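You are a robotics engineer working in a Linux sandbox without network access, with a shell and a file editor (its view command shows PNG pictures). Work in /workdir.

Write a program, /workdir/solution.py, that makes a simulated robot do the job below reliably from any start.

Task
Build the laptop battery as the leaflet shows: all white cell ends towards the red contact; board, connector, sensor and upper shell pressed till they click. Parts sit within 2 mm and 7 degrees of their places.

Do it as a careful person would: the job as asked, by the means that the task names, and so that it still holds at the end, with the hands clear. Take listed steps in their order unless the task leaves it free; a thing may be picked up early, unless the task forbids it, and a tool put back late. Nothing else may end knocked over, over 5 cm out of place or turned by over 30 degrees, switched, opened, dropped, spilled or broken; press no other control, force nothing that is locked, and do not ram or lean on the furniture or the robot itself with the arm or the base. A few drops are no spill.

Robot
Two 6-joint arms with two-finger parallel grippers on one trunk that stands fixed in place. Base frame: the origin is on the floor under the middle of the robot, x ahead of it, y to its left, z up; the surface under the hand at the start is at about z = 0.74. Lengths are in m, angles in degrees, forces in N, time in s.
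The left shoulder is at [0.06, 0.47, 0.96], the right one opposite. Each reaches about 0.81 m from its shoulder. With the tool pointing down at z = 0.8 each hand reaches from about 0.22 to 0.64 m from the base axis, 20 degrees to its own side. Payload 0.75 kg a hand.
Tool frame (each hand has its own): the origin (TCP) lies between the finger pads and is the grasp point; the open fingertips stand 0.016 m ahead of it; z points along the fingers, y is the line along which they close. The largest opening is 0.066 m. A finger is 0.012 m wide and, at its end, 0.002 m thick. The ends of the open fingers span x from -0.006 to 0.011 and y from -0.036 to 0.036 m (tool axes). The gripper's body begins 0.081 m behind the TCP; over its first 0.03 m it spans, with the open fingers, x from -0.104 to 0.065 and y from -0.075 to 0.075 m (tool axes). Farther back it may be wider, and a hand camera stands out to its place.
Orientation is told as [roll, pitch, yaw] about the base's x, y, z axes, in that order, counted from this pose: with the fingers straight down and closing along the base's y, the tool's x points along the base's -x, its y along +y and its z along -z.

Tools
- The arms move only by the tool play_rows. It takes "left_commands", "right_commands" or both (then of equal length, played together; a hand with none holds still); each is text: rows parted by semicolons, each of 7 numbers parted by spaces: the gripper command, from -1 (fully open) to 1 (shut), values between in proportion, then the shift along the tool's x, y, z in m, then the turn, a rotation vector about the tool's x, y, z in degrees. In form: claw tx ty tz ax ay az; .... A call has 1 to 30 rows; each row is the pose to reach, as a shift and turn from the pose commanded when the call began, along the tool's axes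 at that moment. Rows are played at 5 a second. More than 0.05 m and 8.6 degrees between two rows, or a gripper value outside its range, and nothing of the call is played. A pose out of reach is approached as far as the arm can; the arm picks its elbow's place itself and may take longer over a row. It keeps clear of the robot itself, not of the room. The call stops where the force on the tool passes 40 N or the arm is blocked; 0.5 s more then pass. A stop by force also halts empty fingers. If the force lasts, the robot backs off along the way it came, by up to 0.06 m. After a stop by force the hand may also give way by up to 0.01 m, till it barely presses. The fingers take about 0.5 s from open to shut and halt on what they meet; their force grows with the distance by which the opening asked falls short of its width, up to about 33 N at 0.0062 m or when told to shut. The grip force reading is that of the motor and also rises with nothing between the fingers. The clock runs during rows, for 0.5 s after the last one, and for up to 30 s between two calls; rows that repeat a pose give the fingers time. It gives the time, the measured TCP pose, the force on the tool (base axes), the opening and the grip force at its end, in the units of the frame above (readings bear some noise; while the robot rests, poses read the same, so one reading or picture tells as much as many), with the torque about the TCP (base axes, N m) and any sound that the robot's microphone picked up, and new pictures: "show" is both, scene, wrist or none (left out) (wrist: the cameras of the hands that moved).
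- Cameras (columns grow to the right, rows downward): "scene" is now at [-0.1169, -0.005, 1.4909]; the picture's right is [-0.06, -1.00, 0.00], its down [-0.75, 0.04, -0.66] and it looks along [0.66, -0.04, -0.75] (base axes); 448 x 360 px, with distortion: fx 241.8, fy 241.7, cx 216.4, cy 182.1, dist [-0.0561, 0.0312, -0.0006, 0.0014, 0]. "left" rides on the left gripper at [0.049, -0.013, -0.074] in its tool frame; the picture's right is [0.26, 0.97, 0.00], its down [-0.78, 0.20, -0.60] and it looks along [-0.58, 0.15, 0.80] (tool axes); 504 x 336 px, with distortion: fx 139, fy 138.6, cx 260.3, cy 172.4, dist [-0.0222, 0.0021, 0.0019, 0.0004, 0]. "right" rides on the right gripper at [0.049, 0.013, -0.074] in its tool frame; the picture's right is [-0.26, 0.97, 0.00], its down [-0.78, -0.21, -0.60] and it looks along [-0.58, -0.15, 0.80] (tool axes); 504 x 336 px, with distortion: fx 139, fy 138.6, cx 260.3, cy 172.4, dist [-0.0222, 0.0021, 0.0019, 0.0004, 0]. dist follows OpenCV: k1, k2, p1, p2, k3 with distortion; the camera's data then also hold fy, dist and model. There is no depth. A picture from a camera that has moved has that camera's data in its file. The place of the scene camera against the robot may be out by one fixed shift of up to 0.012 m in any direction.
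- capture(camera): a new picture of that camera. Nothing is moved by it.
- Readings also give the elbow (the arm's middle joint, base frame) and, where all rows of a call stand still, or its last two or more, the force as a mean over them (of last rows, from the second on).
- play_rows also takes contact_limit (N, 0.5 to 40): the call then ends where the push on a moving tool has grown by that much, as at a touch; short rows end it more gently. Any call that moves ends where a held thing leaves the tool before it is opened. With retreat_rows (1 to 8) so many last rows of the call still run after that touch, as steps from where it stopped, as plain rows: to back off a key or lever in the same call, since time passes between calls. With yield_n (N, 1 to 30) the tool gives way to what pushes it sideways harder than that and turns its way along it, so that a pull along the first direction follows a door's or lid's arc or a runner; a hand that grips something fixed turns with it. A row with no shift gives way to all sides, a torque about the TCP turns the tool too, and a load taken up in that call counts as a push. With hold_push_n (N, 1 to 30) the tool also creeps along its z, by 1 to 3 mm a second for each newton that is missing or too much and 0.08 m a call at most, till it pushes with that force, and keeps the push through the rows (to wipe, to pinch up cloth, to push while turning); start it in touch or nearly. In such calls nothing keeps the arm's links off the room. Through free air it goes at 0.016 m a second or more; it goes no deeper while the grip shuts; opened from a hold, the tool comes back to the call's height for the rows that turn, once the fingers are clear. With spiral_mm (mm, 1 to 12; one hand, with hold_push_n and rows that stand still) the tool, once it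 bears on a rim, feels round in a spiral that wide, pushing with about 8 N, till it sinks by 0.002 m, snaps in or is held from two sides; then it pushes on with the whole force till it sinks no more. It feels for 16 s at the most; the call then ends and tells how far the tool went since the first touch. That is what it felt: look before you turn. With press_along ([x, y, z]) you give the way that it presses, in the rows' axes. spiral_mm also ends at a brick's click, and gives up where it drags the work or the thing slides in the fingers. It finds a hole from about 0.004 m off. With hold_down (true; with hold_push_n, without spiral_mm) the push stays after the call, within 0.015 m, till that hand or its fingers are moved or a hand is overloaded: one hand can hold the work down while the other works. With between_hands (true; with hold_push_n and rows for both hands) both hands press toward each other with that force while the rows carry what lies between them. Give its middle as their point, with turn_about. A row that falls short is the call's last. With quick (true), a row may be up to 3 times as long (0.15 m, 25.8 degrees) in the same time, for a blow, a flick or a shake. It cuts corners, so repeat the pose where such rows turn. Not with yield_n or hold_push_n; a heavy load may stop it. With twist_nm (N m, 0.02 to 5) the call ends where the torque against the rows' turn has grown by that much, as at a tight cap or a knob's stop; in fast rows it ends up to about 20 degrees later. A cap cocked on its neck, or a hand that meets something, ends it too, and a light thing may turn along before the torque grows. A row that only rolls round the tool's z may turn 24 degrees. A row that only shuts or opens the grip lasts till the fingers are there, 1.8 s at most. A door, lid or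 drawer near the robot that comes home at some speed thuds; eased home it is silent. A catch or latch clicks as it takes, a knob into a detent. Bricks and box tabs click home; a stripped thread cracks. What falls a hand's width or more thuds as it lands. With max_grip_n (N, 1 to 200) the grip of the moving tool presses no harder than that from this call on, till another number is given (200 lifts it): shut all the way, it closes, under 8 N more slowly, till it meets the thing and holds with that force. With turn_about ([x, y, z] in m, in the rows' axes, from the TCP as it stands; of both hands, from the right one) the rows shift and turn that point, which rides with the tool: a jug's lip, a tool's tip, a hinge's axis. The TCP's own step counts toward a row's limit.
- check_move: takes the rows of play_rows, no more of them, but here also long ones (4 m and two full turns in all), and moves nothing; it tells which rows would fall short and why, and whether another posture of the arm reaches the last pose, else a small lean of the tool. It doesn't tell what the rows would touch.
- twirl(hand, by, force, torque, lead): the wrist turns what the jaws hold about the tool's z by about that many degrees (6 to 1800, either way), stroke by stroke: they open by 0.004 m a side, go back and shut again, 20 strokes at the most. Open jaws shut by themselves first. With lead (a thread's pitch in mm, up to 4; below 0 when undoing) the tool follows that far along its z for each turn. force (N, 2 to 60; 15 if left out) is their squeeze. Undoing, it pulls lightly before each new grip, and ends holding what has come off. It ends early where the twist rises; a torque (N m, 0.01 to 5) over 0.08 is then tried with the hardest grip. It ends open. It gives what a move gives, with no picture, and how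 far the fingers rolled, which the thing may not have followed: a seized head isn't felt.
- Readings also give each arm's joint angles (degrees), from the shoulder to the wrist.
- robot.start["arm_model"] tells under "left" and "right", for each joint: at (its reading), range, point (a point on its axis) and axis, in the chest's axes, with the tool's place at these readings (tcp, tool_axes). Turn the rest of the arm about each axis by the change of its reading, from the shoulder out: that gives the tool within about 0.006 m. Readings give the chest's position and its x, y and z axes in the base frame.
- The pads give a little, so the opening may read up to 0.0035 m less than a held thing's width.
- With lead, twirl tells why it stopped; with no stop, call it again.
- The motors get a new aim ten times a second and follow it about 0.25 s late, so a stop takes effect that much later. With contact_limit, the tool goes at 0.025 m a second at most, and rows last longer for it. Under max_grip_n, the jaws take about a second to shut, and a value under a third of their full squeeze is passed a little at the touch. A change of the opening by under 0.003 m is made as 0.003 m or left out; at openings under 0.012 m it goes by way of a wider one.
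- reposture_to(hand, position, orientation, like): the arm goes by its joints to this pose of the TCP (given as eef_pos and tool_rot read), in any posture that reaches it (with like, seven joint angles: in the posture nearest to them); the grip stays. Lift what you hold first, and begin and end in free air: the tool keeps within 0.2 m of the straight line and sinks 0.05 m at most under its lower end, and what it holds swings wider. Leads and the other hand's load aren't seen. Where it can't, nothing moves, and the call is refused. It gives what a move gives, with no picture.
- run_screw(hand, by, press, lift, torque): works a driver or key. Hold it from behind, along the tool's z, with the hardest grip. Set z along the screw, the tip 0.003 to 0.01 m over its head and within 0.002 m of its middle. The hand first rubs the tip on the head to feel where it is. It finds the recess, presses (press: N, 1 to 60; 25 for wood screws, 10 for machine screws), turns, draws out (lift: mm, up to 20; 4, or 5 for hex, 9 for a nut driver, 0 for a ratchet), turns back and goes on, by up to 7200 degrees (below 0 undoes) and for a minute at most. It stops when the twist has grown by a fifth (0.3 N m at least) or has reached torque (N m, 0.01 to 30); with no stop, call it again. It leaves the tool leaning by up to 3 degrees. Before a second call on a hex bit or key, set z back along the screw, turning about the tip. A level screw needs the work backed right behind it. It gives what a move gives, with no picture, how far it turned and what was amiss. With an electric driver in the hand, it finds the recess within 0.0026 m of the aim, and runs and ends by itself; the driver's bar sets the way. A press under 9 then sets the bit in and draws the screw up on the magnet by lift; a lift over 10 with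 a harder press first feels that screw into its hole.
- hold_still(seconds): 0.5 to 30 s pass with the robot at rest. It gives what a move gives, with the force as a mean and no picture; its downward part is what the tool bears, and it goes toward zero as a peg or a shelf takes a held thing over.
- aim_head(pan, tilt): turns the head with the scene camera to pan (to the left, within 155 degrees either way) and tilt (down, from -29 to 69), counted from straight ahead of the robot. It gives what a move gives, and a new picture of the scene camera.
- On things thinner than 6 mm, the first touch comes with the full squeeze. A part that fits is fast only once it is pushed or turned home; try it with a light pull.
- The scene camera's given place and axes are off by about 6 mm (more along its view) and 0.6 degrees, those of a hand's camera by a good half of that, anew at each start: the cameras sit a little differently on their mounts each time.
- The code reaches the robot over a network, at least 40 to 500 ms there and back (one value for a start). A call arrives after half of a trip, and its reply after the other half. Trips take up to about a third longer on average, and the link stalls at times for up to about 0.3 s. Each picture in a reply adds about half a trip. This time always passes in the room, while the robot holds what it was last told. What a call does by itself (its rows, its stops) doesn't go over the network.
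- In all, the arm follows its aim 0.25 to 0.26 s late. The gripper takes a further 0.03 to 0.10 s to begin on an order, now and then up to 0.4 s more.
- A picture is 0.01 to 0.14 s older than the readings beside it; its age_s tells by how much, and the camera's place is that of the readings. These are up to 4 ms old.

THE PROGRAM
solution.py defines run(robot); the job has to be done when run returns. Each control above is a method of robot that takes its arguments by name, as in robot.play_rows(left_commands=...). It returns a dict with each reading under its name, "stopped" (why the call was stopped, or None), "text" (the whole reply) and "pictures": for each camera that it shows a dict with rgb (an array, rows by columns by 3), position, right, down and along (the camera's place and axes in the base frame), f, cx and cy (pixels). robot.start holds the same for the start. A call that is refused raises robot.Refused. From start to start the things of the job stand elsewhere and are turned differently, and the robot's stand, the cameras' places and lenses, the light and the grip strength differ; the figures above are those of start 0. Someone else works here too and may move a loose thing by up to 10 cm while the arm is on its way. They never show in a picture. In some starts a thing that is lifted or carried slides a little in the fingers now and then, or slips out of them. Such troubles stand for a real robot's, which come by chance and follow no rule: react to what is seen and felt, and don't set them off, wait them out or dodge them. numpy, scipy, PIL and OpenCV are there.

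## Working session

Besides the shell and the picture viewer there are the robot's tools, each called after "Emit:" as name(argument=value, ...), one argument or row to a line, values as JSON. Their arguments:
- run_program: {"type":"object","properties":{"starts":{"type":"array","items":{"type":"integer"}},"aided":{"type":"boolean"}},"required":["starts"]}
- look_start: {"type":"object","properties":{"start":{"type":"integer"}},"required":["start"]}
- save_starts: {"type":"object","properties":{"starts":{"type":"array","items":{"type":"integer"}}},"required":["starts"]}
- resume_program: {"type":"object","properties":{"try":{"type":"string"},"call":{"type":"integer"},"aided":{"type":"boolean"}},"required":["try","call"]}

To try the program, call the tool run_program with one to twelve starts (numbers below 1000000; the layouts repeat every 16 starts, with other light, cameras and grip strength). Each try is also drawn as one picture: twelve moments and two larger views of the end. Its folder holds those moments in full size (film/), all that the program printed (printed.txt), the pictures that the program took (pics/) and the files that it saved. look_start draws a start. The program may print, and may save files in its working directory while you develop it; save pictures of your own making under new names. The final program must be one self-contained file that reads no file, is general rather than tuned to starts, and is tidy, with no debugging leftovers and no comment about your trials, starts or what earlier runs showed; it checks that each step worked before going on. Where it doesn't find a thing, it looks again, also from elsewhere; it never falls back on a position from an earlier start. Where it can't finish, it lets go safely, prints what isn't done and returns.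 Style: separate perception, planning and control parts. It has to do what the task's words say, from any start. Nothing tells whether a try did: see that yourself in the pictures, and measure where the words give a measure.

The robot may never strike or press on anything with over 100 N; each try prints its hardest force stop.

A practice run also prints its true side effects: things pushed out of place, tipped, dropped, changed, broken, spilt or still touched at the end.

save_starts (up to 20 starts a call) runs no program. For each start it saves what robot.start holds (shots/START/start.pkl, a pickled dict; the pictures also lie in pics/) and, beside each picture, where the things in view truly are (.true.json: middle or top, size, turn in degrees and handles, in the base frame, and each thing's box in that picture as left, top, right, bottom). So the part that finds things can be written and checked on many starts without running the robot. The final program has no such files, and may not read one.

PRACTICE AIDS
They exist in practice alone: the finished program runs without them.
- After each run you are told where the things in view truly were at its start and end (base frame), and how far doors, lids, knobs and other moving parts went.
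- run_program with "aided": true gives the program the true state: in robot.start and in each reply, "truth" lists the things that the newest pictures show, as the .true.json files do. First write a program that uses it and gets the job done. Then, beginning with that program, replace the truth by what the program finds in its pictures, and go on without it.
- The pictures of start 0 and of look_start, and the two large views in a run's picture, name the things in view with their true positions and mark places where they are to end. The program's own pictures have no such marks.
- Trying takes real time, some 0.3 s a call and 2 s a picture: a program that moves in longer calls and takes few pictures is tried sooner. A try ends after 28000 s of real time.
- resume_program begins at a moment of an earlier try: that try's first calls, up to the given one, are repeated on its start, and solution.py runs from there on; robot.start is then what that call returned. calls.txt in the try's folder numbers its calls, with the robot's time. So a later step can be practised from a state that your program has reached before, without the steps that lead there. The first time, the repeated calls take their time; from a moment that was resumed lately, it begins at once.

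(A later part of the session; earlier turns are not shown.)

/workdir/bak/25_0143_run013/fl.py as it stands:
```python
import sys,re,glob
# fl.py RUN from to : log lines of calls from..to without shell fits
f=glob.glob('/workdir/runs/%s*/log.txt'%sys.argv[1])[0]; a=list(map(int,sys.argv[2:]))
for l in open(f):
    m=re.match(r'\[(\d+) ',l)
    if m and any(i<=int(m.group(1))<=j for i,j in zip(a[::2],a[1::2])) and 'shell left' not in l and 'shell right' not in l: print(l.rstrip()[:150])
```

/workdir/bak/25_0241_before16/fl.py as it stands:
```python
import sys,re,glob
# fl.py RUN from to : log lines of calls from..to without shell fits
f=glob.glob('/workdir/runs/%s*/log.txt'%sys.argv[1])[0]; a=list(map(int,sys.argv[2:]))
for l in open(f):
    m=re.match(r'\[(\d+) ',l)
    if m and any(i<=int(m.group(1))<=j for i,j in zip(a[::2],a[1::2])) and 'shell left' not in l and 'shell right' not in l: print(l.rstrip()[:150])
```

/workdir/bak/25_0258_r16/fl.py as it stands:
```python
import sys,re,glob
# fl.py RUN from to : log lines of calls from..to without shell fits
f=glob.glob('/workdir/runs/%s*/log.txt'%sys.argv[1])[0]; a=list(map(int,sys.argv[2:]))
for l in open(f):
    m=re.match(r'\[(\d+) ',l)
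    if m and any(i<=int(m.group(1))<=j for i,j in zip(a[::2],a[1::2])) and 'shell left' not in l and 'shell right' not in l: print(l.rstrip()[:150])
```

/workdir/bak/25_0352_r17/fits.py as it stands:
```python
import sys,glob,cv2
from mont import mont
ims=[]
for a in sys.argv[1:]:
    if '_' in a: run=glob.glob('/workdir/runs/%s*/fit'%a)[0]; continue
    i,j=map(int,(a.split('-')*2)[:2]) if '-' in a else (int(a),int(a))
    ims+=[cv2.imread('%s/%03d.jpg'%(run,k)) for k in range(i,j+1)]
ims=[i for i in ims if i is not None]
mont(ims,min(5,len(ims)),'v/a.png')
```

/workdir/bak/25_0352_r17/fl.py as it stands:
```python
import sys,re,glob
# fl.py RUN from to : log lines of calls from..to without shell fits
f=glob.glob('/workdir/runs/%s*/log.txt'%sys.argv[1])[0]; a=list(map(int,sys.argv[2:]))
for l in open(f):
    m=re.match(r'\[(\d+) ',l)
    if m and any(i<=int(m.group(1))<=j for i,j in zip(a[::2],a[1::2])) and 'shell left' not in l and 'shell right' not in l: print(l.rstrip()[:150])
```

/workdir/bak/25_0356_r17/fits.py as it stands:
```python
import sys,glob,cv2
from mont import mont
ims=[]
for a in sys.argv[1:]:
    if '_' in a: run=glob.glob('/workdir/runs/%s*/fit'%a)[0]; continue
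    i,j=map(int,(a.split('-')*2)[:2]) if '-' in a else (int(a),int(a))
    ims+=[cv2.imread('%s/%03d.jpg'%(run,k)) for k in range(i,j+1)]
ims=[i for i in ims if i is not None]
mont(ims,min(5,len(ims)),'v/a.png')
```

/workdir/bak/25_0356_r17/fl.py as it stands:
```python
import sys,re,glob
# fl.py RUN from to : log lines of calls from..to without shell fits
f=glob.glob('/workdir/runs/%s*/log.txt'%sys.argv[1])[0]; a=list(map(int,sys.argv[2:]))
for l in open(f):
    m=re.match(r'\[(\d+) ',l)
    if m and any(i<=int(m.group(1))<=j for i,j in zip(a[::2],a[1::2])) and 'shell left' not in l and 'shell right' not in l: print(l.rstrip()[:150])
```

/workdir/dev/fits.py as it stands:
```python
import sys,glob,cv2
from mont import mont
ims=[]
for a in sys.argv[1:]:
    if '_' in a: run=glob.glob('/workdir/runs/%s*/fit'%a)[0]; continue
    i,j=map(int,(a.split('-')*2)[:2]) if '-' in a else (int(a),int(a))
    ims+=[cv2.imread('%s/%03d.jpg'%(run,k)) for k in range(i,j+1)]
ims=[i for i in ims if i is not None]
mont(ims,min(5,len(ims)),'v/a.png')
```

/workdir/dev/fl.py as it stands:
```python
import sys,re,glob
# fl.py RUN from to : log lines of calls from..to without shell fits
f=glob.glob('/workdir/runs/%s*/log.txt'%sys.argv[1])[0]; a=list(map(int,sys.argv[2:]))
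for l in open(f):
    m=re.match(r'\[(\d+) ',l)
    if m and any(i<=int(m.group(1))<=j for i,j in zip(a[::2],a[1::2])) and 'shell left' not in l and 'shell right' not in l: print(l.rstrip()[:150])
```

```bash
cd /workdir; cat src/b_models.py src/g_arm.py
```

```text
# ======================================================================================
# What the things look like. Every part has its origin in its middle and, when it is in
# place, the axes of the base frame. Tones are told against a table of TABLE_TONE.
# ======================================================================================

TABLE_TONE = np.array([130.0, 130.0, 130.0])
GREY, DARK, BLACK, METAL = (122, 121, 121), (58, 58, 58), (45, 44, 43), (200, 196, 190)
RED, WHITE, LABEL, PINK = (190, 72, 68), (222, 217, 206), (230, 230, 225), (185, 125, 140)
YELLOW, BLUE, ORANGE, GREEN = (205, 177, 55), (75, 115, 192), (225, 132, 65), (68, 156, 91)


def finger_shape(side):
    """One finger of a shut gripper in the tool frame; its inner face is toed in."""
    def inner(x, z):
        return x, side * (0.1 + 0.102 * (16 - z)), z

    def outer(x, z):
        return x, side * (1.5 + 0.44 * (16 - max(z, -38))), z

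    face = [(7.8, 16), (-2.1, 16), (-24.6, -45), (18.1, -38)]
    loop = [(19 + 6.8 * np.cos(a), -51.5 + 6.8 * np.sin(a)) for a in np.radians([-90, -60, -30, 0, 25, 50])]
    shape = Shape().box((-19, 17.3), (side * 6.8, side * 24.5), (-85, -57), BLACK, False)
    for corners in (face + [(-25.6, -57), (18.1, -57)], loop + [face[3], (0, -57)]):
        shape.hull([f(*corner) for corner in corners for f in (inner, outer)], BLACK)
    return shape.lines([(inner(*face[0]), inner(*face[1])), (inner(*face[1]), inner(*face[2])),
                        (inner(*face[0]), inner(*face[3])), (outer(*face[0]), outer(*face[3])),
                        (inner(*face[0]), outer(*face[0])), (inner(1, -0.8), inner(-17.6, -53.7)),
                        (inner(1, -0.8), inner(9, -42))])


OPEN = 66.0
DOWN = np.diag([-1.0, 1, -1, 1])
TIP = shift(3, 0, 16)
FINGERS = {side: finger_shape(side) for side in (-1, 1)}


def fingers(tool, gap):
    return [(shape, tool @ shift(0, side * gap / 2, 0)) for side, shape in FINGERS.items()]


def grey(tone):
    return tone, tone, tone


def shell_shape():
    """The lower shell; its origin is on the table under its middle."""
    shape = Shape().box((-28, 15.75), (-112, 112), (0, 2.05), grey(108), False)
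    shape.box((15.75, 28), (-112, 112), (0, 2.05), grey(52), False)
    shape.box((28, 34), (-112, 112), (-1, 0), grey(75), False)
    for k in (-1, 1):
        shape.box((k * 26.65, k * 28), (-112, 112), (0, 9), grey(105), False)
        shape.box((-28, 28), (k * 110.65, k * 112), (0, 9), grey(105), False)
        shape.box((k * 25, k * 26.65), (-110.65, 110.65), (0, 11.1), grey(112), False)
        shape.box((-26.65, 26.65), (k * 109.1, k * 110.65), (0, 11.1), grey(112), False)
        shape.box((-25, 15.75), (k * 107.55, k * 109.1), (2.05, 8.25), DARK if k > 0 else RED)
    for x, y, z in (28, 112, (0, 9)), (26.65, 110.65, (9, 11.1)), (25, 109.1, (2.05, 11.1)):
        shape.lines(Shape().box((-x, x), (-y, y), z, GREY).edges)
    shape.box((15.75, 18), (-109.1, 109.1), (2.05, 11), GREY)
    for y in (-102.2, -99.45), (-82.75, -79.95), (-75.15, -72.4), (-37.7, -34), (-2.1, 0.6), (101.45, 104.2):
        shape.box((18, 25), y, (2.05, 9.7), grey(110))
    for y in (-70, 0, 70):
        shape.box((-6.1, -3.1), (y - 32.65, y + 32.65), (2.05, 10.5), grey(135))
        for k, x in itertools.product((-1, 1), ((-25, -23.2), (13.95, 15.75))):
            shape.box(x, (y + k * 32.65, y + k * 31.1), (2.05, 4), grey(70))
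    return shape


def nest_shape():
    shape = Shape().box((34.15, 39.55), (-113, 113), (0, 4.25), METAL)
    for k in (-1, 1):
        for x in (-34.15, 34.15), (34.15, 39.55):
            shape.box(x, (k * 113, k * 128), (0, 4.25), METAL)
        for x in (-34.15, -28.87), (28.87, 34.15):
            shape.box(x, (k * 96.3, k * 113), (0, 4.25), METAL)
    return shape


SHELL, NEST = shell_shape(), nest_shape()
SHELL_SOLID = Shape().box((-28, 28), (-112, 112), (0, 11.1), GREY).box((-34, 39.5), (-128, 128), (0, 4.25), GREY)
TRUNK = Shape().box((-100, 145), (-600, 600), (600, 920), BLACK)
FLOOR, RIM, REST_HEIGHT = 2.05, 11.1, 6.0


UPRIGHT, FACE_UP, FACE_DOWN = np.eye(4), turn(Y, 90), turn(Y, -90)


def turned(rest, step=180, axis=Z):
    return [turn(axis, angle) @ rest for angle in range(0, 360, step)]


class Mark(collections.namedtuple("Mark", "colour height width length rests middle", defaults=[(0, 0, 0)])):
    """A patch of colour over the table, the ways in which a part may lie along it, and where it is on the part."""


class Kind:
    """A kind of part.
    places: where it goes in the lower shell (x, y, turn).
    marks: how it shows from afar as it is laid out, and how else after a fall.
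    alike: turns that change nothing. twins: turns that change only its looks.
    mouth, tilt: how high over its seat it meets its neighbours, and how steeply it is led in.
    plain: how plainly it shows against the lower shell, and so how far a picture of it there is trusted."""

    def __init__(self, name, shape, half, places, marks, alike=(UPRIGHT,), twins=(),
                 mouth=7.65, tilt=10.0, clicks=True, base=FLOOR, plain=0.8):
        self.name, self.shape, self.half = name, shape, np.array(half, float)
        self.places = [shift(x, y, base + half[2]) @ turn(Z, angle) for x, y, angle in places]
        self.marks, self.alike, self.twins = marks, np.array(alike), np.array([UPRIGHT, *twins])
        self.mouth, self.tilt, self.clicks, self.plain = mouth, tilt, clicks, plain
        self.cloud = self.half * np.array(list(itertools.product((-1, 1), np.linspace(-1, 1, 3 + int(half[1] / 8)), (-1, 1))))
        self.solid = Shape().hull(np.concatenate(shape.corners).clip(-self.half, self.half), GREY)


def contact(name, colour, places, glare=0.0, plain=0.4):
    """Bright things look a little larger than they are, by their glare."""
    shape = Shape().box(*np.outer(np.add((2, 20, 9), glare), (-1, 1)), colour)
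    for k in (-1, 1):
        shape.patch((2 + glare) * k, (-16, 16), (-4.5, 4.5), grey(150))
    marks = Mark(colour, 22, 6, 40, [UPRIGHT]), Mark(colour, 6, 18, 40, [FACE_UP])
    return Kind(name, shape, (2, 20, 9), [(-4.6, y, 90) for y in places], marks, alike=turned(UPRIGHT),
                mouth=RIM - FLOOR, clicks=False, plain=plain)


CHIPS = -32.0, 0.0, 32.0


def board_shape():
    shape = Shape().box((-1, 1), (-50, 50), (-4.4, 9), YELLOW).box((-3.1, 3.1), (-50, 50), (-9, -4.4), grey(68))
    for k, y in itertools.product((-1, 1), CHIPS):
        shape.box((k, 2.55 * k), (y - 6.9, y + 6.9), (-2.2, 6), grey(78))
    return shape


PIN_PITCH = 4.1


def connector_shape():
    shape = Shape().box((-3, 3), (-17, 17), (-12, 12), BLUE)
    for y in PIN_PITCH * np.arange(-3, 4):
        shape.box((-2, 2), (y - 0.8, y + 0.8), (12, 12.02), (200, 180, 130), False)
    return shape


def sensor_shape():
    return Shape().box((-3.3, 3.3), (-8.3, 8.3), (-9.3, 9.3), ORANGE).patch(-3.3, (-5.2, 5.2), (-2.7, 5.9), (190, 185, 180))


def cell_shape():
    return Rod(9, (-32.5, -23.7, 32.5), (WHITE, GREEN)).disc(0, 0.39, grey(160)).disc(-1, 0.84, grey(160))


def lid_shape():
    shape = Shape().box((-28, 28), (-112, 112), (-7.5, 7.5), grey(114))
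    return shape.patch((-20.05, 14.15), (-25.4, 95.15), 7.5, LABEL).patch((17.8, 25.3), (-72.4, -37.7), 7.5, BLACK)


MINUS = contact("minus contact", grey(50), [105], plain=0.2)
BRIDGE = contact("bridge contact", WHITE, [35, -35], 0.13)
PLUS = contact("plus contact", RED, [-105])
BOARD = Kind("control board", board_shape(), (3.1, 50, 9), [(21.5, 51.0, 0)],
             [Mark(YELLOW, 7, 14, 100, turned(FACE_UP), (0, 0, 2))], twins=[turn(X, 180)], tilt=4.0)
CONNECTOR = Kind("connector", connector_shape(), (3, 17, 12), [(21.5, -55.05, 0)],
                 [Mark(BLUE, 7, 24, 34, [FACE_UP]), Mark(BLUE, 20, 8, 34, [UPRIGHT])], twins=[turn(X, 180)])
SENSOR = Kind("heat sensor", sensor_shape(), (3, 8, 9), [(21.5, -91.1, 0)],
              [Mark(ORANGE, 7, 18, 18, turned(FACE_UP, 90)), Mark(ORANGE, 7, 18, 18, turned(FACE_DOWN, 90)[:2] + [UPRIGHT])],
              twins=[turn(X, a) for a in (90, 180, 270)], tilt=17.0)
CELL = Kind("battery cell", cell_shape(), (9, 32.5, 9),
            [(x, y, 0) for x in (6.35, -15.55) for y in (70, 0, -70)], [Mark(GREEN, 11, 18, 56, turned(UPRIGHT), (0, 4.4, 0))],
            alike=turned(UPRIGHT, 10, Y), twins=[shift(0, 8.8, 0) @ turn(Z, 180)], mouth=18.0, tilt=8.0, clicks=False)
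LID = Kind("upper battery shell", lid_shape(), (28, 112, 7.5), [(0, 0, 0)],
           [Mark(LABEL, 15, 34, 120, turned(UPRIGHT), (-3, 35, 7.5))], twins=[turn(Z, 180)], mouth=17.0, tilt=0.7, base=9.0)
CONTACTS = MINUS, BRIDGE, PLUS
KINDS = *CONTACTS, BOARD, CONNECTOR, SENSOR, CELL, LID
# ======================================================================================
# Control of one arm
# ======================================================================================

class Trouble(Exception):
    """A step did not go as planned."""


class Arm:
    """Moves one arm so that its tool truly gets where it is wanted, and takes its pictures."""

    def __init__(self, robot, side):
        self.robot, self.side, self.sign = robot, side, 1 if side == "left" else -1
        shoulder = np.add(robot.start["chest position"], robot.start["arm_model"][side]["point"][1])
        self.chain = Chain(1000 * shoulder)
        self.calibration, self.lag = Calibration(self.chain), Lag()
        self.way, self.opening, self.command = np.zeros(6), OPEN, None
        self.gain, self.clicks, self.mishaps = 1.0, 0, []
        self.read(robot.start)
        self.mount = inv(self.told) @ View(robot.start["pictures"][side]).told

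    def read(self, reply):
        turned = Rotation.from_euler("xyz", reply[self.side + "_tool_rot"], degrees=True).as_matrix()
        self.told = pose(turned, 1000 * np.array(reply[self.side + "_eef_pos"])) @ DOWN
        self.q = self.chain.inverse(self.told)
        self.gap = 1000 * reply[self.side + "_finger_gap"]
        self.force = np.linalg.norm(reply[self.side + "_wrist_force"])
        self.calibration.move_to(self.q)
        self.clicks += bool(re.search("heard.*(snap|click)", reply["text"]))
        self.reply = reply

    @property
    def tool(self):
        return self.calibration.tool(self.q)

    def solids(self):
        return fingers(self.tool, self.gap) + [(BODY, self.tool)]

    def anchor(self):
        """Rows count from the commanded pose, which is known only after a move to a given pose."""
        for _ in range(4):
            command = self.chain.forward(self.chain.limited(self.q + self.lag.expected(self.q, np.zeros(6))))
            angles = Rotation.from_matrix((command @ DOWN)[:3, :3]).as_euler("xyz", degrees=True)
            try:
                self.read(self.robot.reposture_to(hand=self.side, position=command[:3, 3] / 1000, orientation=angles,
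                                                  like=self.reply[self.side + "_joint angles"]))
                self.command, self.way = command, np.zeros(6)
                return
            except self.robot.Refused:
                note("ANCHOR REFUSED")  #dev
                self.play([shift((10, 0, 12) @ self.told[:3, :3])])
        raise Trouble("the %s arm cannot get free" % self.side)

    def play(self, steps, **extra):
        rows = ";".join("%.4f %.6f %.6f %.6f %.4f %.4f %.4f" % (1 - 2 * self.opening / OPEN, *v[:3] / 1000, *v[3:])
                        for v in map(to_vector, steps))
        try:
            self.read(self.robot.play_rows(**{self.side + "_commands": rows}, **extra))
        except self.robot.Refused as refusal:
            raise Trouble("a move of the %s arm was refused: %s" % (self.side, refusal))

    def commands(self, postures):
        """Commanded poses, near enough to each other, that make up for sag and friction."""
        poses, last = [self.command], self.q
        for q in postures:
            self.way = np.where(abs(q - last) > 0.04, np.sign(q - last), self.way)
            goal = self.chain.limited(q + self.lag.expected(q, self.way))
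            poses += between(poses[-1], self.chain.forward(goal), 48, 8.4)
            last = q
        return poses[1:]

    def run(self, postures, rest=1, free=True, show=False):
        """Pass through joint postures. In free air, the rest of the lag is learnt."""
        if self.command is None:
            self.anchor()
        start, poses = self.q, self.commands(postures)
        poses += [poses[-1] if poses else self.command] * (rest + show)
        while poses:
            now, poses = poses[:20], poses[20:]
            self.play(inv(self.command) @ now, **{"show": "wrist"} if show and not poses else {})
            self.command = now[-1]
            trace_call(self, free)  #dev
            if self.reply["stopped"] or "out of reach" in self.reply["text"]:
                self.command, free = None, False
                if self.reply["stopped"] or poses or distance(self.told, now[-1])[0] > 25:
                    self.mishaps.append(self.tool)
                    raise Trouble("the %s arm was stopped" % self.side)
        if free and len(postures):
            self.lag.learn(self.q, self.way, self.chain.inverse(self.command) - self.q, abs(self.q - start).max())
        return self.view() if show else None

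    def view(self):
        picture = self.reply["pictures"].get(self.side) or self.robot.capture(camera=self.side)["pictures"][self.side]
        view = View(picture, self.gain)
        view.arm, view.q, view.gap = self, self.q, self.gap
        trace_view(view)  #dev
        return self.place(view)

    def place(self, view):
        """Give one of this arm's pictures its pose, by what is now known of the arm."""
        self.calibration.move_to(view.q)
        view.tool = self.calibration.tool(view.q)
        view.pose = view.tool @ self.mount
        return view

    def move(self, goal, step=30.0, **how):
        return self.run(self.calibration.posture(np.array(between(self.tool, goal, step))), **how)

    def bear(self, goal, force, rows=2, **how):
        """Aim for a pose and, as far as something is in the way, push on it with a force."""
        q = self.calibration.posture(goal)
        start = self.q if self.command is None else self.chain.inverse(self.command) - self.lag.expected(self.q, self.way)
        end = q + self.chain.give(q, force)
        return self.run(start + np.linspace(0, 1, rows + 1)[1:, None] * (end - start), free=False, **how)

    def relax(self):
        """Stay in place and push on nothing."""
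        self.way = np.zeros(6)
        self.run([self.q], free=False)

    def miss(self, goal, point=TIP):
        """From where a point of the tool is to where it would be at the goal."""
        return (goal @ point)[:3, 3] - (self.tool @ point)[:3, 3]

    def settle(self, goal, tolerance=0.8, point=TIP, tries=4):
        """The joints stick and slip, so a pose is approached again until it is met."""
        for _ in range(tries):
            if np.linalg.norm(self.miss(goal, point) / tolerance) < 1:
                return
            self.move(goal)

    def grip(self, opening, rest=3, show=False):
        self.opening = opening
        return self.run([], rest, show=show)
```

```bash
cd /workdir; cat src/d_find.py; dev/py dev/fits.py 017_start64 201 202 203 205
```

```text
# ======================================================================================
# Perception: what is known of the things on the table
# ======================================================================================

class Part:
    """One part: loose, held by an arm, or seated in the lower shell."""

    def __init__(self, kind, T):
        self.kind, self.lying = kind, T
        self.holder = self.in_hand = self.width = None
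        self.place, self.clicked, self.confirmed, self.shaky = None, False, False, False
        self.tries = self.regrasps = 0
        self.twins, self.evidence = kind.twins, np.zeros(len(kind.twins))

    @property
    def pose(self):
        return self.holder.tool @ self.in_hand if self.holder else self.lying

    def at_rest(self):
        """Its pose, no deeper in the table than a hand may be out; contacts and the upper shell never lie askew."""
        kind, T = self.kind, self.lying
        if kind in (*CONTACTS, LID):
            up = T[:3, np.abs(T[2, :3]).argmax()]
            T = about(shift(T[:3, 3]), to_vector(swing(up * np.sign(up[2]), Z))) @ T
        low = T[2, 3] - (kind.half[0] if kind is CELL else kind.half[np.abs(T[2, :3]).argmax()])
        return shift(max(TABLE_Z - 1.3 - low, 0) * Z) @ T

    def toppled(self):
        """How it would lie after falling to either side, if it stands on a narrow side."""
        T, half = self.at_rest(), self.kind.half
        if self.kind in (CELL, LID) or abs(T[2, 0]) > 0.5:
            return []
        height, across = np.abs(T[2, :3]) @ half, unit(T[:3, 0] * (1, 1, 0))
        foot = shift(T[:3, 3] - height * Z)
        return [about(foot @ shift(k * half[0] * across), np.r_[0, 0, 0, 90 * k * np.cross(Z, across)]) @ T for k in (-1, 1)]

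    def reframe(self, spin):
        """Give the part other axes, as one of its symmetries allows."""
        self.lying = self.lying @ spin
        if self.holder:
            self.in_hand = self.in_hand @ spin

    def grasped(self, arm, width):
        """The shutting fingers bring the part in line with themselves."""
        T = inv(arm.tool) @ self.lying
        axes = T[:3, :3]
        if self.kind is CELL:
            across = unit(Y - axes[:, 1] * axes[1, 1])
        else:
            across = axes[:, np.abs(axes[1]).argmax()]
        T = about(shift(T[:3, 3]), to_vector(swing(across * np.sign(across[1]), Y))) @ T
        T[1, 3] = 0
        self.holder, self.in_hand, self.width, self.confirmed, self.tries = arm, T, width, True, 0

    def released(self):
        self.lying, self.holder, self.shaky = self.pose, None, True

    @property
    def dropped(self):
        return self.holder.gap < (0.5 if self.kind is BOARD else 0.45 * self.width)


class Sighting(collections.namedtuple("Sighting", "pose share agreement twins evidence")):
    """A fitted pose, how well tones and edges bear it out, and which other ways round the part may be."""

    @property
    def seen(self):
        return self.share > 0.15 or self.share > -0.3 and self.agreement > 0.15

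    @property
    def score(self):
        return self.share + 2 * self.agreement


def calibrate_camera(arm, views):
    """Find how the camera truly sits on the hand, from the fingers in its pictures."""
    def sight(view):
        return view, lambda x: fingers(view.pose @ inv(arm.mount @ from_vector(x)), view.gap), ()

    fit = Fit([sight(view) for view in views], [3, 3, 9, 0.35, 0.35, 0.35]).search().search((1.6, 0.8), 300).refine()
    trace_fit("mount " + arm.side, fit)  #dev
    arm.mount = arm.mount @ from_vector(fit.x)


class Bench:
    """The lower shell in its nest, which all positions are told against, the parts and the rest."""

    def __init__(self):
        self.shell, self.play, self.clutter = None, np.zeros(3), None
        self.parts, self.decoys, self.last_seen = [], [], {}

    def seat(self, place):
        return self.shell @ place

    def seat_part(self, part, place):
        part.place, part.lying = place, self.seat(place)

    def nest(self, play):
        return self.shell @ from_vector([play[0], play[1], 0, 0, 0, play[2]])

    def in_shell(self, part):
        return (np.abs(apply(inv(self.shell), part.pose[:3, 3])[:2]) < (36, 125)).all()

    def solids(self, but=None):
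        """What stands in the way of a hand; the shell is told in full for a part that lies in it."""
        fine = but and not but.holder and self.in_shell(but)
        shell = [(SHELL, self.shell), (NEST, self.shell)] if fine else [(SHELL_SOLID, self.shell)]
        return shell + [(TRUNK, UPRIGHT)] + [(part.kind.solid, part.lying) for part in self.parts
                                             if part is not but and not part.holder]

    def around(self, view, but=None):
        """The bodies that may hide something in a hand's picture, or lie behind it."""
        return view.hand + [(part.kind.shape, part.pose) for part in self.parts if part is not but]

    def liking(self, kind, laid_out, points, on_rest):
        """How likely a part is at some points: near the shell, near where it was, and contacts on their rest."""
        def beyond(spot, radius):
            return (np.linalg.norm((points - spot)[..., :2], axis=-1) - radius).clip(0) / 200

        lost = [beyond(spot, 120).clip(max=0.3) for spot in self.last_seen.get(kind, [])]
        return 0.4 * on_rest * (laid_out and kind in CONTACTS) - beyond(self.shell[:3, 3], 370) - (np.min(lost, 0) if lost else 0)

    def take_stock(self, views, kinds, laid_out):
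        """Find the parts that are missing in the list; things that were mistaken for one count less."""
        listed = [(part.kind.shape, part.pose) for part in self.parts]
        survey = Survey(views, listed + [(SHELL_SOLID, self.shell)]) if laid_out else Survey(
            views, listed, [(SHELL, self.shell), (NEST, self.nest(self.play))])
        for kind in kinds:
            missing, liking = len(kind.places) - len(self.of_kind(kind)), functools.partial(self.liking, kind, laid_out)
            found = [(score - 0.2 * sum(k is kind and distance(T, D)[0] < 15 for k, D in self.decoys), T)
                     for mark in kind.marks[:1 if laid_out else 2] if missing
                     for score, T in survey.find(kind, mark, missing + 5, liking)]
            found.sort(key=lambda one: -one[0])
            note("found", kind.name, [(round(s, 2), *T[:3, 3].round()) for s, T in found[:missing + 4]])  #dev
            for score, T in found:
                others = self.of_kind(kind)
                if score > 0.1 and len(others) < len(kind.places) and all(distance(T, one.pose)[0] > 14 for one in others):
                    self.parts.append(Part(kind, T))
                    self.parts[-1].confirmed, self.parts[-1].shaky = laid_out, not laid_out
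        self.clutter = self.clutter or survey.clutter(self.solids())

    def of_kind(self, kind):
        return [part for part in self.parts if part.kind is kind]

    def register(self, view, wide=False):
        """Correct an arm's calibration by the shell and its nest in one of its pictures."""
        arm = view.arm
        tool, doubt = arm.place(view).tool, arm.calibration.doubt()

        def place(x):
            back = about(tool, -doubt @ x[:6])
            return [(SHELL, back @ self.shell), (NEST, back @ self.nest(self.play + x[6:]))]

        fit = Fit([(view, place, self.around(view))], [1] * 6 + [0.3, 0.3, 0.1], reach=330.0 if wide else 240.0)
        if wide:
            fit.search((6.0, 3.0, 1.6), 4000)
        fit.search((1.6, 0.8), 300).refine()
        trace_fit("shell " + arm.side, fit)  #dev
        if fit.agreement < 0.2 or fit.length < 300:
            return False
        found = np.linalg.solve(doubt, to_vector(inv(from_vector(-doubt @ fit.x[:6]))))
        floor = np.linalg.inv(doubt) * 0.05
        covariance = np.linalg.inv(np.eye(6) + np.linalg.inv(4 * fit.covariance[:6, :6] + floor @ floor.T))
        arm.calibration.learn(found, covariance)
        self.play = (self.play + fit.x[6:]).clip(-1.5, 1.5)
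        arm.place(view)
        return True

    def follow(self, part, views, spread, bodies, tag):
        """Fit bodies(x, twin), of which the first is the part, and weigh which way round it is."""
        def fitted(twin, x=None):
            sights = [(view, lambda x: bodies(x, twin), self.around(view, part) + [(SHELL, self.shell)])
                      for view in views]
            fit = Fit(sights, spread, x)
            (fit.search(swarm=600) if x is None else fit).refine()
            body, *beside = bodies(fit.x, twin)
            evidence, share = likeness(views[-1], body, beside + sights[-1][2], 0.7) or (0.0, 0.0)
            if part.kind is CONNECTOR:
                evidence = pins_seen(views[-1], body[1], beside + sights[-1][2])
            elif part.kind is CELL:
                evidence = 600 * fit.agreement + 120 * share
            return fit, body[1], evidence, share

        fits = [fitted(UPRIGHT)]
        fits += [fitted(twin, None if part.kind is CELL else fits[0][0].x) for twin in part.twins[1:]]
        evidence = part.evidence + [evidence for _, _, evidence, _ in fits]
        order = np.argsort(-evidence, kind="stable")
        order = order[evidence[order] > evidence.max() - 150]
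        fit, T, _, share = fits[order[0]]
        trace_fit("%s %s" % (tag, part.kind.name), fit, "share %.2f" % share, evidence - evidence.max())  #dev
        found = Sighting(T, share, fit.agreement, inv(part.twins[order[0]]) @ part.twins[order], evidence[order])
        trace_case(self, part, views, spread, bodies, tag, T, found.seen)  #dev
        return found

    def locate(self, part, views, spread):
        """Fit a part that lies free to pictures of it, and tell whether it is there. It may have fallen over."""
        if part.kind in (*CONTACTS, LID) and not self.in_shell(part):
            spread = np.minimum(spread, (20, 20, 2.5, 1, 1, 20))

        def fitted(start, spread):
            return self.follow(part, views, spread, lambda x, twin: [
                (part.kind.shape, about(shift(start[:3, 3]), x) @ start @ twin)], "lying")

        found = fitted(part.at_rest(), spread)
        for start in part.toppled() if part.shaky and not self.in_shell(part) else ():
            fallen = fitted(start, (6, 6, 2.5, 1, 1, 10))
            if fallen.share > 0.3 and fallen.agreement > found.agreement and fallen.score > found.score + 0.1:
                found = fallen
        if found.seen:
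            part.lying, part.twins, part.evidence, part.shaky = found.pose, found.twins, found.evidence, False
            part.lying = part.lying if self.in_shell(part) else part.at_rest()
        return found.seen

    def locate_held(self, part, view, spread):
        """Fit the way in which a part sits in the fingers; the spread is told at their tips."""
        def bodies(x, twin):
            return [(part.kind.shape, view.tool @ about(TIP, x) @ part.in_hand @ twin)]

        found = self.follow(part, [view], spread, bodies, "held")
        part.in_hand, part.twins, part.evidence = inv(view.tool) @ found.pose, found.twins, found.evidence

    def locate_offered(self, part, views, spread):
        """Where the taking arm, by its own calibration, sees a part that the other hand holds."""
        start = part.lying

        def bodies(x, twin):
            T = about(shift(start[:3, 3]), x[:6]) @ start
            return [(part.kind.shape, T @ twin)] + fingers(T @ inv(about(TIP, x[6:]) @ part.in_hand), part.holder.gap + 1)

        found = self.follow(part, views, np.r_[spread, 0.7, 0.3, 0.7, 2, 2, 1], bodies, "offered")
        part.lying, part.twins, part.evidence = found.pose, found.twins, found.evidence
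        part.in_hand = part.in_hand @ min(part.kind.twins, key=lambda twin: distance(start @ twin, part.lying)[1])

    def lose(self, part):
        """Strike a part from the list: it is not where or what it was thought to be."""
        if part.holder or part.confirmed:
            self.last_seen.setdefault(part.kind, []).insert(0, part.pose[:3, 3])
        self.decoys += [] if part.holder else [(part.kind, part.lying)]
        self.parts.remove(part)
        part.holder = None

    def offset(self, part, place):
        """How far the ends of a part are from where they belong: aside, along and up."""
        seat = self.seat(place)
        ends = np.outer((-1, 1), part.kind.half[1] * Y)
        offsets = [apply(inv(seat) @ part.pose @ spin, ends) - ends for spin in part.kind.alike[:2]]
        return min(offsets, key=np.linalg.norm)
```

```bash
cd /workdir; grep -h "upper battery shell agr" runs/01[4-7]*/log.txt | awk '{for(i=1;i<=NF;i++){if($i=="agr")a=$(i+1); if($i=="share")s=$(i+1); if($i=="len")l=$(i+1)}; print $5, a, l, s}' | sort | awk '{printf "%s %s/%s/%s; ", substr($1,1,1),$2,$3,$4}'; echo; grep -n "found\|stock" runs/017_start64/log.txt | head
```

```text
h 0.21/382/0.33; h 0.24/380/0.65; h 0.24/425/0.68; h 0.25/382/0.01; h 0.26/401/0.63; h 0.26/433/0.63; h 0.30/433/0.72; h 0.34/908/0.75; h 0.38/1146/0.43; h 0.40/1087/0.57; h 0.41/1075/0.00; h 0.41/915/0.76; h 0.43/1067/0.00; h 0.43/1096/0.67; h 0.43/1133/0.66; h 0.44/1113/0.70; h 0.44/1151/0.72; h 0.45/1066/0.00; h 0.45/905/0.36; h 0.46/1147/0.63; h 0.46/983/0.76; h 0.47/1060/0.64; h 0.47/1085/0.62; h 0.47/1123/0.66; h 0.47/749/0.81; h 0.48/1101/0.63; h 0.48/760/0.00; h 0.48/946/0.00; h 0.49/1072/0.00; h 0.49/1091/0.00; h 0.50/1000/0.00; h 0.50/1022/0.41; h 0.50/1070/0.00; h 0.50/1076/0.00; h 0.50/699/0.40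; h 0.50/773/0.00; h 0.51/757/0.00; h 0.51/761/0.24; h 0.51/899/0.80; h 0.52/752/0.00; h 0.52/758/0.53; h 0.52/895/0.59; h 0.53/701/-0.20; h 0.53/959/0.41; h 0.54/1050/0.06; h 0.54/809/0.72; h 0.54/905/0.49; h 0.55/1049/0.00; h 0.55/1075/0.00; h 0.55/947/0.00; h 0.56/1028/0.00; h 0.56/1058/0.26; h 0.56/1087/0.00; h 0.56/706/0.61; h 0.56/960/0.37; h 0.57/1065/0.44; h 0.57/707/0.72; h 0.57/972/0.20; h 0.58/598/0.71; h 0.58/600/0.62; h 0.58/948/0.00; h 0.58/972/0.20; h 0.59/1054/0.00; h 0.59/644/0.66; h 0.59/999/0.00; h 0.60/1021/0.00; h 0.60/1056/0.42; h 0.60/966/0.00; h 0.61/1058/0.30; h 0.61/1061/0.16; h 0.61/1075/0.00; h 0.61/599/0.60; h 0.61/646/0.78; h 0.61/963/0.00; h 0.62/1035/0.60; h 0.62/1055/0.60; h 0.62/1071/0.00; h 0.63/1033/0.35; h 0.63/1034/0.00; h 0.63/1055/0.00; h 0.63/1057/0.00; h 0.63/879/0.00; h 0.64/1033/0.00; h 0.64/884/0.00; h 0.64/886/0.00; h 0.65/1033/0.07; h 0.65/876/0.00; h 0.66/884/0.00; h 0.67/882/0.00; h 0.67/963/0.00; h 0.69/889/0.00; l -0.01/421/-0.18; l -0.05/700/0.22; l 0.05/1193/-0.12; l 0.05/984/0.19; l 0.15/317/-2.71; l 0.15/731/0.00; l 0.17/738/0.00; l 0.18/672/0.00; l 0.19/663/0.00; l 0.19/719/0.00; l 0.19/939/0.00; l 0.20/643/0.00; l 0.20/769/0.00; l 0.20/779/0.00; l 0.20/819/0.00; l 0.20/942/0.57; l 0.21/822/-0.10; l 0.22/628/0.00; l 0.22/826/0.00; l 0.22/984/0.00; l 0.23/2115/0.26; l 0.23/423/-0.09; l 0.23/607/0.00; l 0.23/905/-0.54; l 0.24/701/0.00; l 0.24/774/0.00; l 0.25/1173/0.43; l 0.25/1278/0.00; l 0.25/732/0.00; l 0.25/793/0.00; l 0.25/995/0.61; l 0.27/726/0.00; l 0.27/774/0.00; l 0.28/428/0.71; l 0.28/920/0.00; l 0.29/1025/0.36; l 0.30/1274/0.00; l 0.30/573/0.00; l 0.30/602/0.00; l 0.32/438/0.54; l 0.35/362/-0.18; l 0.35/618/0.00; l 0.35/633/0.00; l 0.35/635/0.00; l 0.35/750/-0.13; l 0.35/923/0.79; l 0.36/723/-0.08; l 0.37/1000/0.69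; l 0.37/685/0.63; l 0.38/1905/0.63; l 0.38/568/0.00; l 0.38/659/0.00; l 0.39/1394/0.51; l 0.39/744/0.00; l 0.39/904/0.69; l 0.40/605/0.60; l 0.41/610/0.00; l 0.41/619/0.00; l 0.42/602/0.00; l 0.42/622/0.00; l 0.42/951/0.73; l 0.43/1932/0.65; l 0.44/1025/0.62; l 0.44/1743/0.00; l 0.45/818/0.43; l 0.46/783/0.63; l 0.46/888/0.03; l 0.47/1667/0.53; l 0.47/1886/-0.41; l 0.48/1351/0.00; l 0.48/1781/0.55; l 0.49/834/0.69; l 0.50/1744/0.24; l 0.50/487/0.00; l 0.50/761/0.38; l 0.50/788/0.80; l 0.51/1630/0.00; l 0.51/824/0.00; l 0.51/840/0.79; l 0.52/1579/0.00; l 0.52/1747/0.00; l 0.52/876/0.76; l 0.53/1406/0.48; l 0.53/1728/0.11; l 0.53/1750/0.41; l 0.53/636/0.87; l 0.53/801/0.71; l 0.53/823/0.40; l 0.53/834/0.00; l 0.53/868/0.38; l 0.53/905/0.68; l 0.54/1851/0.15; l 0.54/745/0.75; l 0.54/904/0.58; l 0.55/629/0.52; l 0.55/791/0.51; l 0.55/877/0.05; l 0.55/952/0.48; l 0.56/1318/0.59; l 0.56/1913/0.32; l 0.56/1988/0.37; l 0.56/746/0.00; l 0.56/766/0.00; l 0.57/627/0.86; l 0.58/1822/0.00; l 0.58/873/0.88; l 0.58/899/0.14; l 0.58/913/0.57; l 0.59/942/0.32; l 0.59/999/0.74; l 0.60/1003/0.81; l 0.60/1190/0.27; l 0.60/880/0.77; l 0.60/908/0.77; l 0.61/1027/0.67; l 0.61/1235/0.87; l 0.62/1155/0.88; l 0.62/548/0.61; l 0.62/551/0.63; l 0.62/965/0.00; l 0.64/1072/0.56; l 0.64/1117/0.50; l 0.64/867/0.00; l 0.65/490/0.61; 
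15:[33 106] found minus contact (0.8,362,-215,755) (0.28,595,182,755) (0.22,515,315,749) (0.05,540,290,749) (-0.05,540,-2,749)
16:[33 106] found bridge contact (0.66,428,-218,755) (0.48,358,-262,755) (0.22,575,-60,749) (0.19,442,230,753) (-0.01,452,-210,755) (-0.12,408,-225,755)
17:[33 106] found plus contact (0.77,430,-265,755) (0.45,448,-388,749) (0.25,448,-258,755) (0.13,515,365,749) (0.03,410,-252,755)
18:[33 106] found control board (0.64,368,-292,743) (-0.38,421,-298,744) (-0.46,419,-272,748) (-0.51,422,-460,743) (-0.82,399,-268,749)
19:[33 106] found connector (0.94,305,-105,743) (-0.35,520,440,743) (-0.39,452,-578,743) (-0.84,640,452,743) (-1,488,248,747)
20:[33 106] found heat sensor (0.79,658,-155,743) (0.15,352,-290,744) (0.1,325,-295,744) (0.03,388,-285,745) (-0.02,415,-285,745)
21:[33 106] found battery cell (0.84,457,207,754) (0.81,354,-30,749) (0.8,301,186,749) (0.79,623,194,749) (0.75,329,47,749) (0.66,659,96,749) (0.06,676,82,749) (-0.27,343,54,749) (-0.44,370,-53,749) (-0.87,381,-32,749)
22:[33 106] found upper battery shell (0.8,587,-42,748) (0.04,780,131,748) (-0.03,581,32,748) (-0.15,706,47,748) (-0.23,703,112,748)
511:[473 1062] found battery cell (0.69,606,96,749) (0.21,744,295,749) (0.01,738,274,749) (-0.13,632,79,749) (-0.41,615,131,750) (-0.89,578,118,749)
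557:[533 1201] found battery cell (0.52,616,96,749) (-0.14,608,75,749) (-0.32,628,130,749) (-0.35,639,79,749) (-0.42,639,104,749)
```

View /workdir/v/a.png

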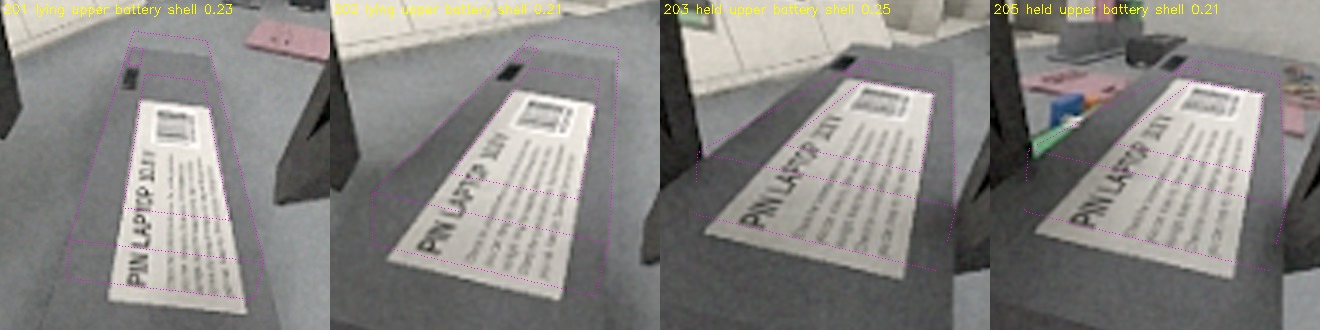

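```bash
cd /workdir; python3 dev/fl.py 017_start65 248 345 | cut -c1-170 | grep -v "press " | head -120
```

```text
[248 575]   pins side 1 facing 0.97 shown 57 period 6.2 swing 0.294 share 1.49
[248 575]   pins side -1 facing 0.97 shown 57 period 6.2 swing 0.294 share 1.49
[248 575]  fit 101 held connector agr 0.28 len 170 [-0.3 0.2 -0.4 -1.0 -1.6 0.6] share 0.36 [0.0 -41.8]
[248 575]    truth held err [-0.9 -0.8 -1.7] tool [-1.1 -1.2 1.3] start off 2.3 tilt 62
[248 575] plan connector 1.0 (left,False) [368.1 -13.8 826.3]
[249 580]   pins side 1 facing 0.96 shown 57 period 6.1 swing 0.317 share 1.62
[249 580]   pins side -1 facing 0.96 shown 57 period 6.1 swing 0.317 share 1.62
[249 580]  fit 103 held connector agr 0.19 len 169 [-0.1 -0.0 0.1 2.0 1.3 -0.1] share 0.03 [0.0 -53.6]
[249 580]    truth held err [-0.6 0.9 -2.3] tool [-1.7 0.6 1.8] start off 2.6 tilt 11
[250 583]   pins side 1 facing 0.96 shown 57 period 6.1 swing 0.310 share 1.59
[250 583]  fit 105 held connector agr 0.21 len 169 [0.1 0.1 -0.0 0.2 0.5 -0.2] share -0.13 [0.0]
[250 583]    truth held err [-0.1 0.0 -1.7] tool [-0.6 0.1 1.6] start off 1.8 tilt 10
[251 585] hover toe 11.9 heel 17.7 back 2.2 across -0.0
[252 587] dip toe 7.1 heel 13.2 back 3.4 across 2.2 wanted 1.7
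[254 589]   pins side 1 facing 0.96 shown 57 period 6.1 swing 0.316 share 1.62
[254 589]  fit 107 held connector agr 0.14 len 166 [0.2 -0.0 0.0 0.6 0.5 -0.2] share -0.21 [0.0]
[254 589]    truth held err [-0.3 0.0 -2.1] tool [-0.7 0.3 1.9] start off 2.2 tilt 10 UNSEEN
[258 595] hover toe 11.4 heel 17.2 back 2.5 across -0.4
[259 597] dip toe 0.9 heel 6.9 back 2.7 across -0.2 wanted 1.7
[260 598] slide toe 1.7 heel 7.6 back -0.2 across 0.7
[261 600] heel toe 3.6 heel 6.9 back -0.6 across 1.0
[262 601] slide toe 2.9 heel 8.5 back -0.5 across 0.4
[263 603] heel toe 2.6 heel 5.9 back -0.8 across 0.8
[264 604] level toe 4.1 heel 4.2 back -0.3 across 0.7
[265 606]   pins side 1 facing 0.96 shown 57 period 6.1 swing 0.300 share 1.53
[265 606]  fit 109 held connector agr 0.20 len 122 [0.2 0.0 -0.2 0.0 0.0 0.1] share -0.36 [0.0]
[265 606]    truth held err [-0.1 -0.4 -1.8] tool [0.1 0.1 1.9] start off 2.1 tilt 2 UNSEEN
[265 606] down toe 2.1 heel 2.2 back 0.4 across 0.4
[268 610] SOUND ['heard: snap']
[272 617]   pins side 1 facing 0.99 shown 57 period 5.2 swing 0.255 share 1.52
[272 617]  fit 111 lying connector agr 0.24 len 110 [0.9 -1.5 -0.4 2.3 2.1 -0.2] share 0.22 [0.0]
[272 617]    truth lying err [-0.6 0.4 -4.3] tool [-1.1 0.4 4.2] start off 4.7 tilt 2
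[272 617] review connector [0.9 -1.5 -0.0 1.0 -1.5 1.3] True True
[272 617] === STEP 6 heat sensor cpu 79
[272 617] plan heat sensor 4.3 (left,False) (right,True) [277.5 2.5 743.0]
[274 624]  fit 112 lying heat sensor agr 0.53 len 166 [-1.9 0.4 -2.0 -1.9 0.7 -0.4] share 0.70 [0.0 -40.7 -38.2 -36.9]
[274 624]    truth lying err [-0.4 0.9 -2.0] tool [0.9 0.5 2.0] start off 1.6 tilt 90
[275 627]  fit 113 lying heat sensor agr 0.52 len 362 [0.2 0.1 -0.4 -0.1 0.2 0.2] share 0.54 [0.0 -122.6 -89.7 -130.7]
[275 627]    truth lying err [-0.2 1.0 -1.7] tool [0.7 0.8 1.7] start off 1.6 tilt 90
[279 632] at the grasp left [-0.2 0.0 -1.0]
[280 634] gap 15.0 of 16.0
[281 636]  fit 114 held heat sensor agr 0.50 len 175 [-0.9 0.0 0.6 0.3 -1.7 0.2] share 0.43 [0.0 -145.4 -226.6 -232.4]
[281 636]    truth held err [-0.0 -0.1 -2.2] tool [-0.0 -0.0 2.2] start off 1.7 tilt 90
[281 636] plan heat sensor 3.8 (left,False) (right,True) [278.0 1.9 765.8]
[283 642]  fit 115 held heat sensor agr 0.54 len 172 [-0.3 0.0 0.4 0.2 0.1 0.2] share 0.79 [0.0 -199.2]
[283 642]    truth held err [-0.6 0.3 -2.1] tool [-1.2 0.9 1.5] start off 1.7 tilt 62
[285 648]  fit 116 offered heat sensor agr 0.36 len 457 [1.5 2.5 2.5 -1.1 1.2 0.8] share 0.69 [0.0]
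[285 648]    truth offered err [0.9 1.8 -1.6] tool [-0.4 -0.8 2.4] start off 4.2 tilt 62
[286 650]  fit 117 offered heat sensor agr 0.35 len 980 [0.3 -0.4 0.6 0.3 0.8 0.3] share 0.73 [0.0]
[286 650]    truth offered err [1.2 1.4 -1.0] tool [-0.9 -0.4 1.9] start off 2.6 tilt 62
[288 653] at the grasp right [-0.1 0.7 0.7]
[289 655] gap 5.4 of 6.0
[293 666]  fit 118 held heat sensor agr 0.21 len 96 [-0.3 -0.1 0.0 -0.5 -0.4 -0.5] share 0.61 [0.0]
[293 666]    truth held err [1.5 1.0 -0.5] tool [-1.2 -0.3 1.3] start off 1.6 tilt 63
[293 666] plan heat sensor 1.3 (right,False) [413.5 22.0 850.5]
[294 670]  fit 120 held heat sensor agr 0.22 len 85 [0.3 -0.2 -0.1 0.1 1.6 -0.2] share 0.68 [0.0]
[294 670]    truth held err [-0.3 1.3 -1.6] tool [-0.4 0.3 2.0] start off 2.3 tilt 18
[295 672]  fit 122 held heat sensor agr 0.24 len 85 [-0.4 -0.0 0.0 -0.5 -0.1 0.0] share 0.53 [0.0]
[295 672]    truth held err [-0.1 1.1 -1.7] tool [-0.1 0.1 2.0] start off 2.0 tilt 19
[297 675] hover toe 12.7 heel 17.4 back 3.0 across -0.1
[298 677] dip toe 6.0 heel 10.8 back 2.5 across 2.6 wanted 3.0
[300 680]  fit 124 held heat sensor agr 0.22 len 86 [-0.2 -0.0 0.0 -0.5 0.3 -0.0] share 0.64 [0.0]
[300 680]    truth held err [-1.1 1.2 -1.3] tool [-0.5 1.2 1.7] start off 2.1 tilt 18
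[303 684] hover toe 11.5 heel 16.2 back 2.0 across 0.2
[304 686] dip toe 13.5 heel 18.5 back 5.6 across 5.3 wanted 3.0
[306 689]  fit 126 held heat sensor agr 0.24 len 86 [-0.1 -0.0 0.1 -0.3 -0.1 0.0] share 0.57 [0.0]
[306 689]    truth held err [-2.4 2.2 -1.1] tool [-1.4 2.4 2.0] start off 3.3 tilt 19
[308 692] hover toe 12.9 heel 17.5 back 3.0 across 0.4
[309 694] dip toe 13.0 heel 17.9 back 4.8 across 1.9 wanted 3.0
[311 696]  fit 128 held heat sensor agr 0.26 len 87 [0.1 -0.0 -0.0 -0.5 0.4 -0.0] share 0.60 [0.0]
[311 696]    truth held err [-2.1 1.4 -1.4] tool [-0.5 2.2 1.8] start off 2.9 tilt 19
[313 699] hover toe 12.6 heel 17.3 back 2.3 across -0.4
[314 701] dip toe 12.8 heel 17.7 back 5.8 across 2.7 wanted 3.0
[316 704]  fit 130 held heat sensor agr 0.22 len 88 [0.2 -0.0 0.0 -0.2 -0.3 0.1] share 0.50 [0.0]
[316 704]    truth held err [-1.7 2.2 -1.2] tool [-1.3 1.8 2.1] start off 3.0 tilt 19
[319 708] hover toe 12.4 heel 17.0 back 3.1 across -0.2
[320 710] dip toe 12.4 heel 17.3 back 5.5 across 1.3 wanted 3.0
[322 712]  fit 132 held heat sensor agr 0.24 len 88 [-0.2 -0.0 -0.0 -0.1 -0.2 0.0] share 0.53 [0.0]
[322 712]    truth held err [-1.1 2.1 -1.5] tool [-1.1 1.3 2.3] start off 2.8 tilt 19
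[325 717] hover toe 12.5 heel 17.1 back 2.9 across 1.2
[326 719] dip toe 12.6 heel 17.5 back 5.5 across 3.7 wanted 3.0
[328 721]  fit 134 held heat sensor agr 0.23 len 88 [0.3 -0.0 -0.0 0.1 0.0 -0.1] share 0.47 [0.0]
[328 721]    truth held err [-1.2 2.5 -1.5] tool [-1.5 1.3 2.5] start off 3.4 tilt 18
[332 726] hover toe 11.6 heel 16.3 back 1.5 across -2.2
[333 728] dip toe 6.3 heel 11.1 back 4.2 across 0.5 wanted 3.0
[335 731]  fit 136 held heat sensor agr 0.21 len 94 [0.1 0.0 0.0 0.3 0.2 -0.0] share 0.53 [0.0]
[335 731]    truth held err [-1.5 2.4 -2.0] tool [-1.1 1.6 2.9] start off 3.5 tilt 18
[339 736] hover toe 12.5 heel 17.1 back 2.2 across -0.0
[340 738] dip toe 6.3 heel 11.0 back 3.2 across 0.2 wanted 3.0
[342 741]  fit 138 held heat sensor agr 0.22 len 89 [-0.3 -0.0 0.0 -0.1 -0.7 -0.0] share 0.50 [0.0]
[342 741]    truth held err [-1.3 2.1 -1.6] tool [-1.1 1.4 2.3] start off 2.8 tilt 18
[343 743] hover toe 12.4 heel 17.1 back 2.8 across 0.1
[344 745] dip toe 3.4 heel 8.1 back 4.5 across 1.6 wanted 3.0
[345 746] slide toe 4.0 heel 8.7 back 0.6 across 1.7
```

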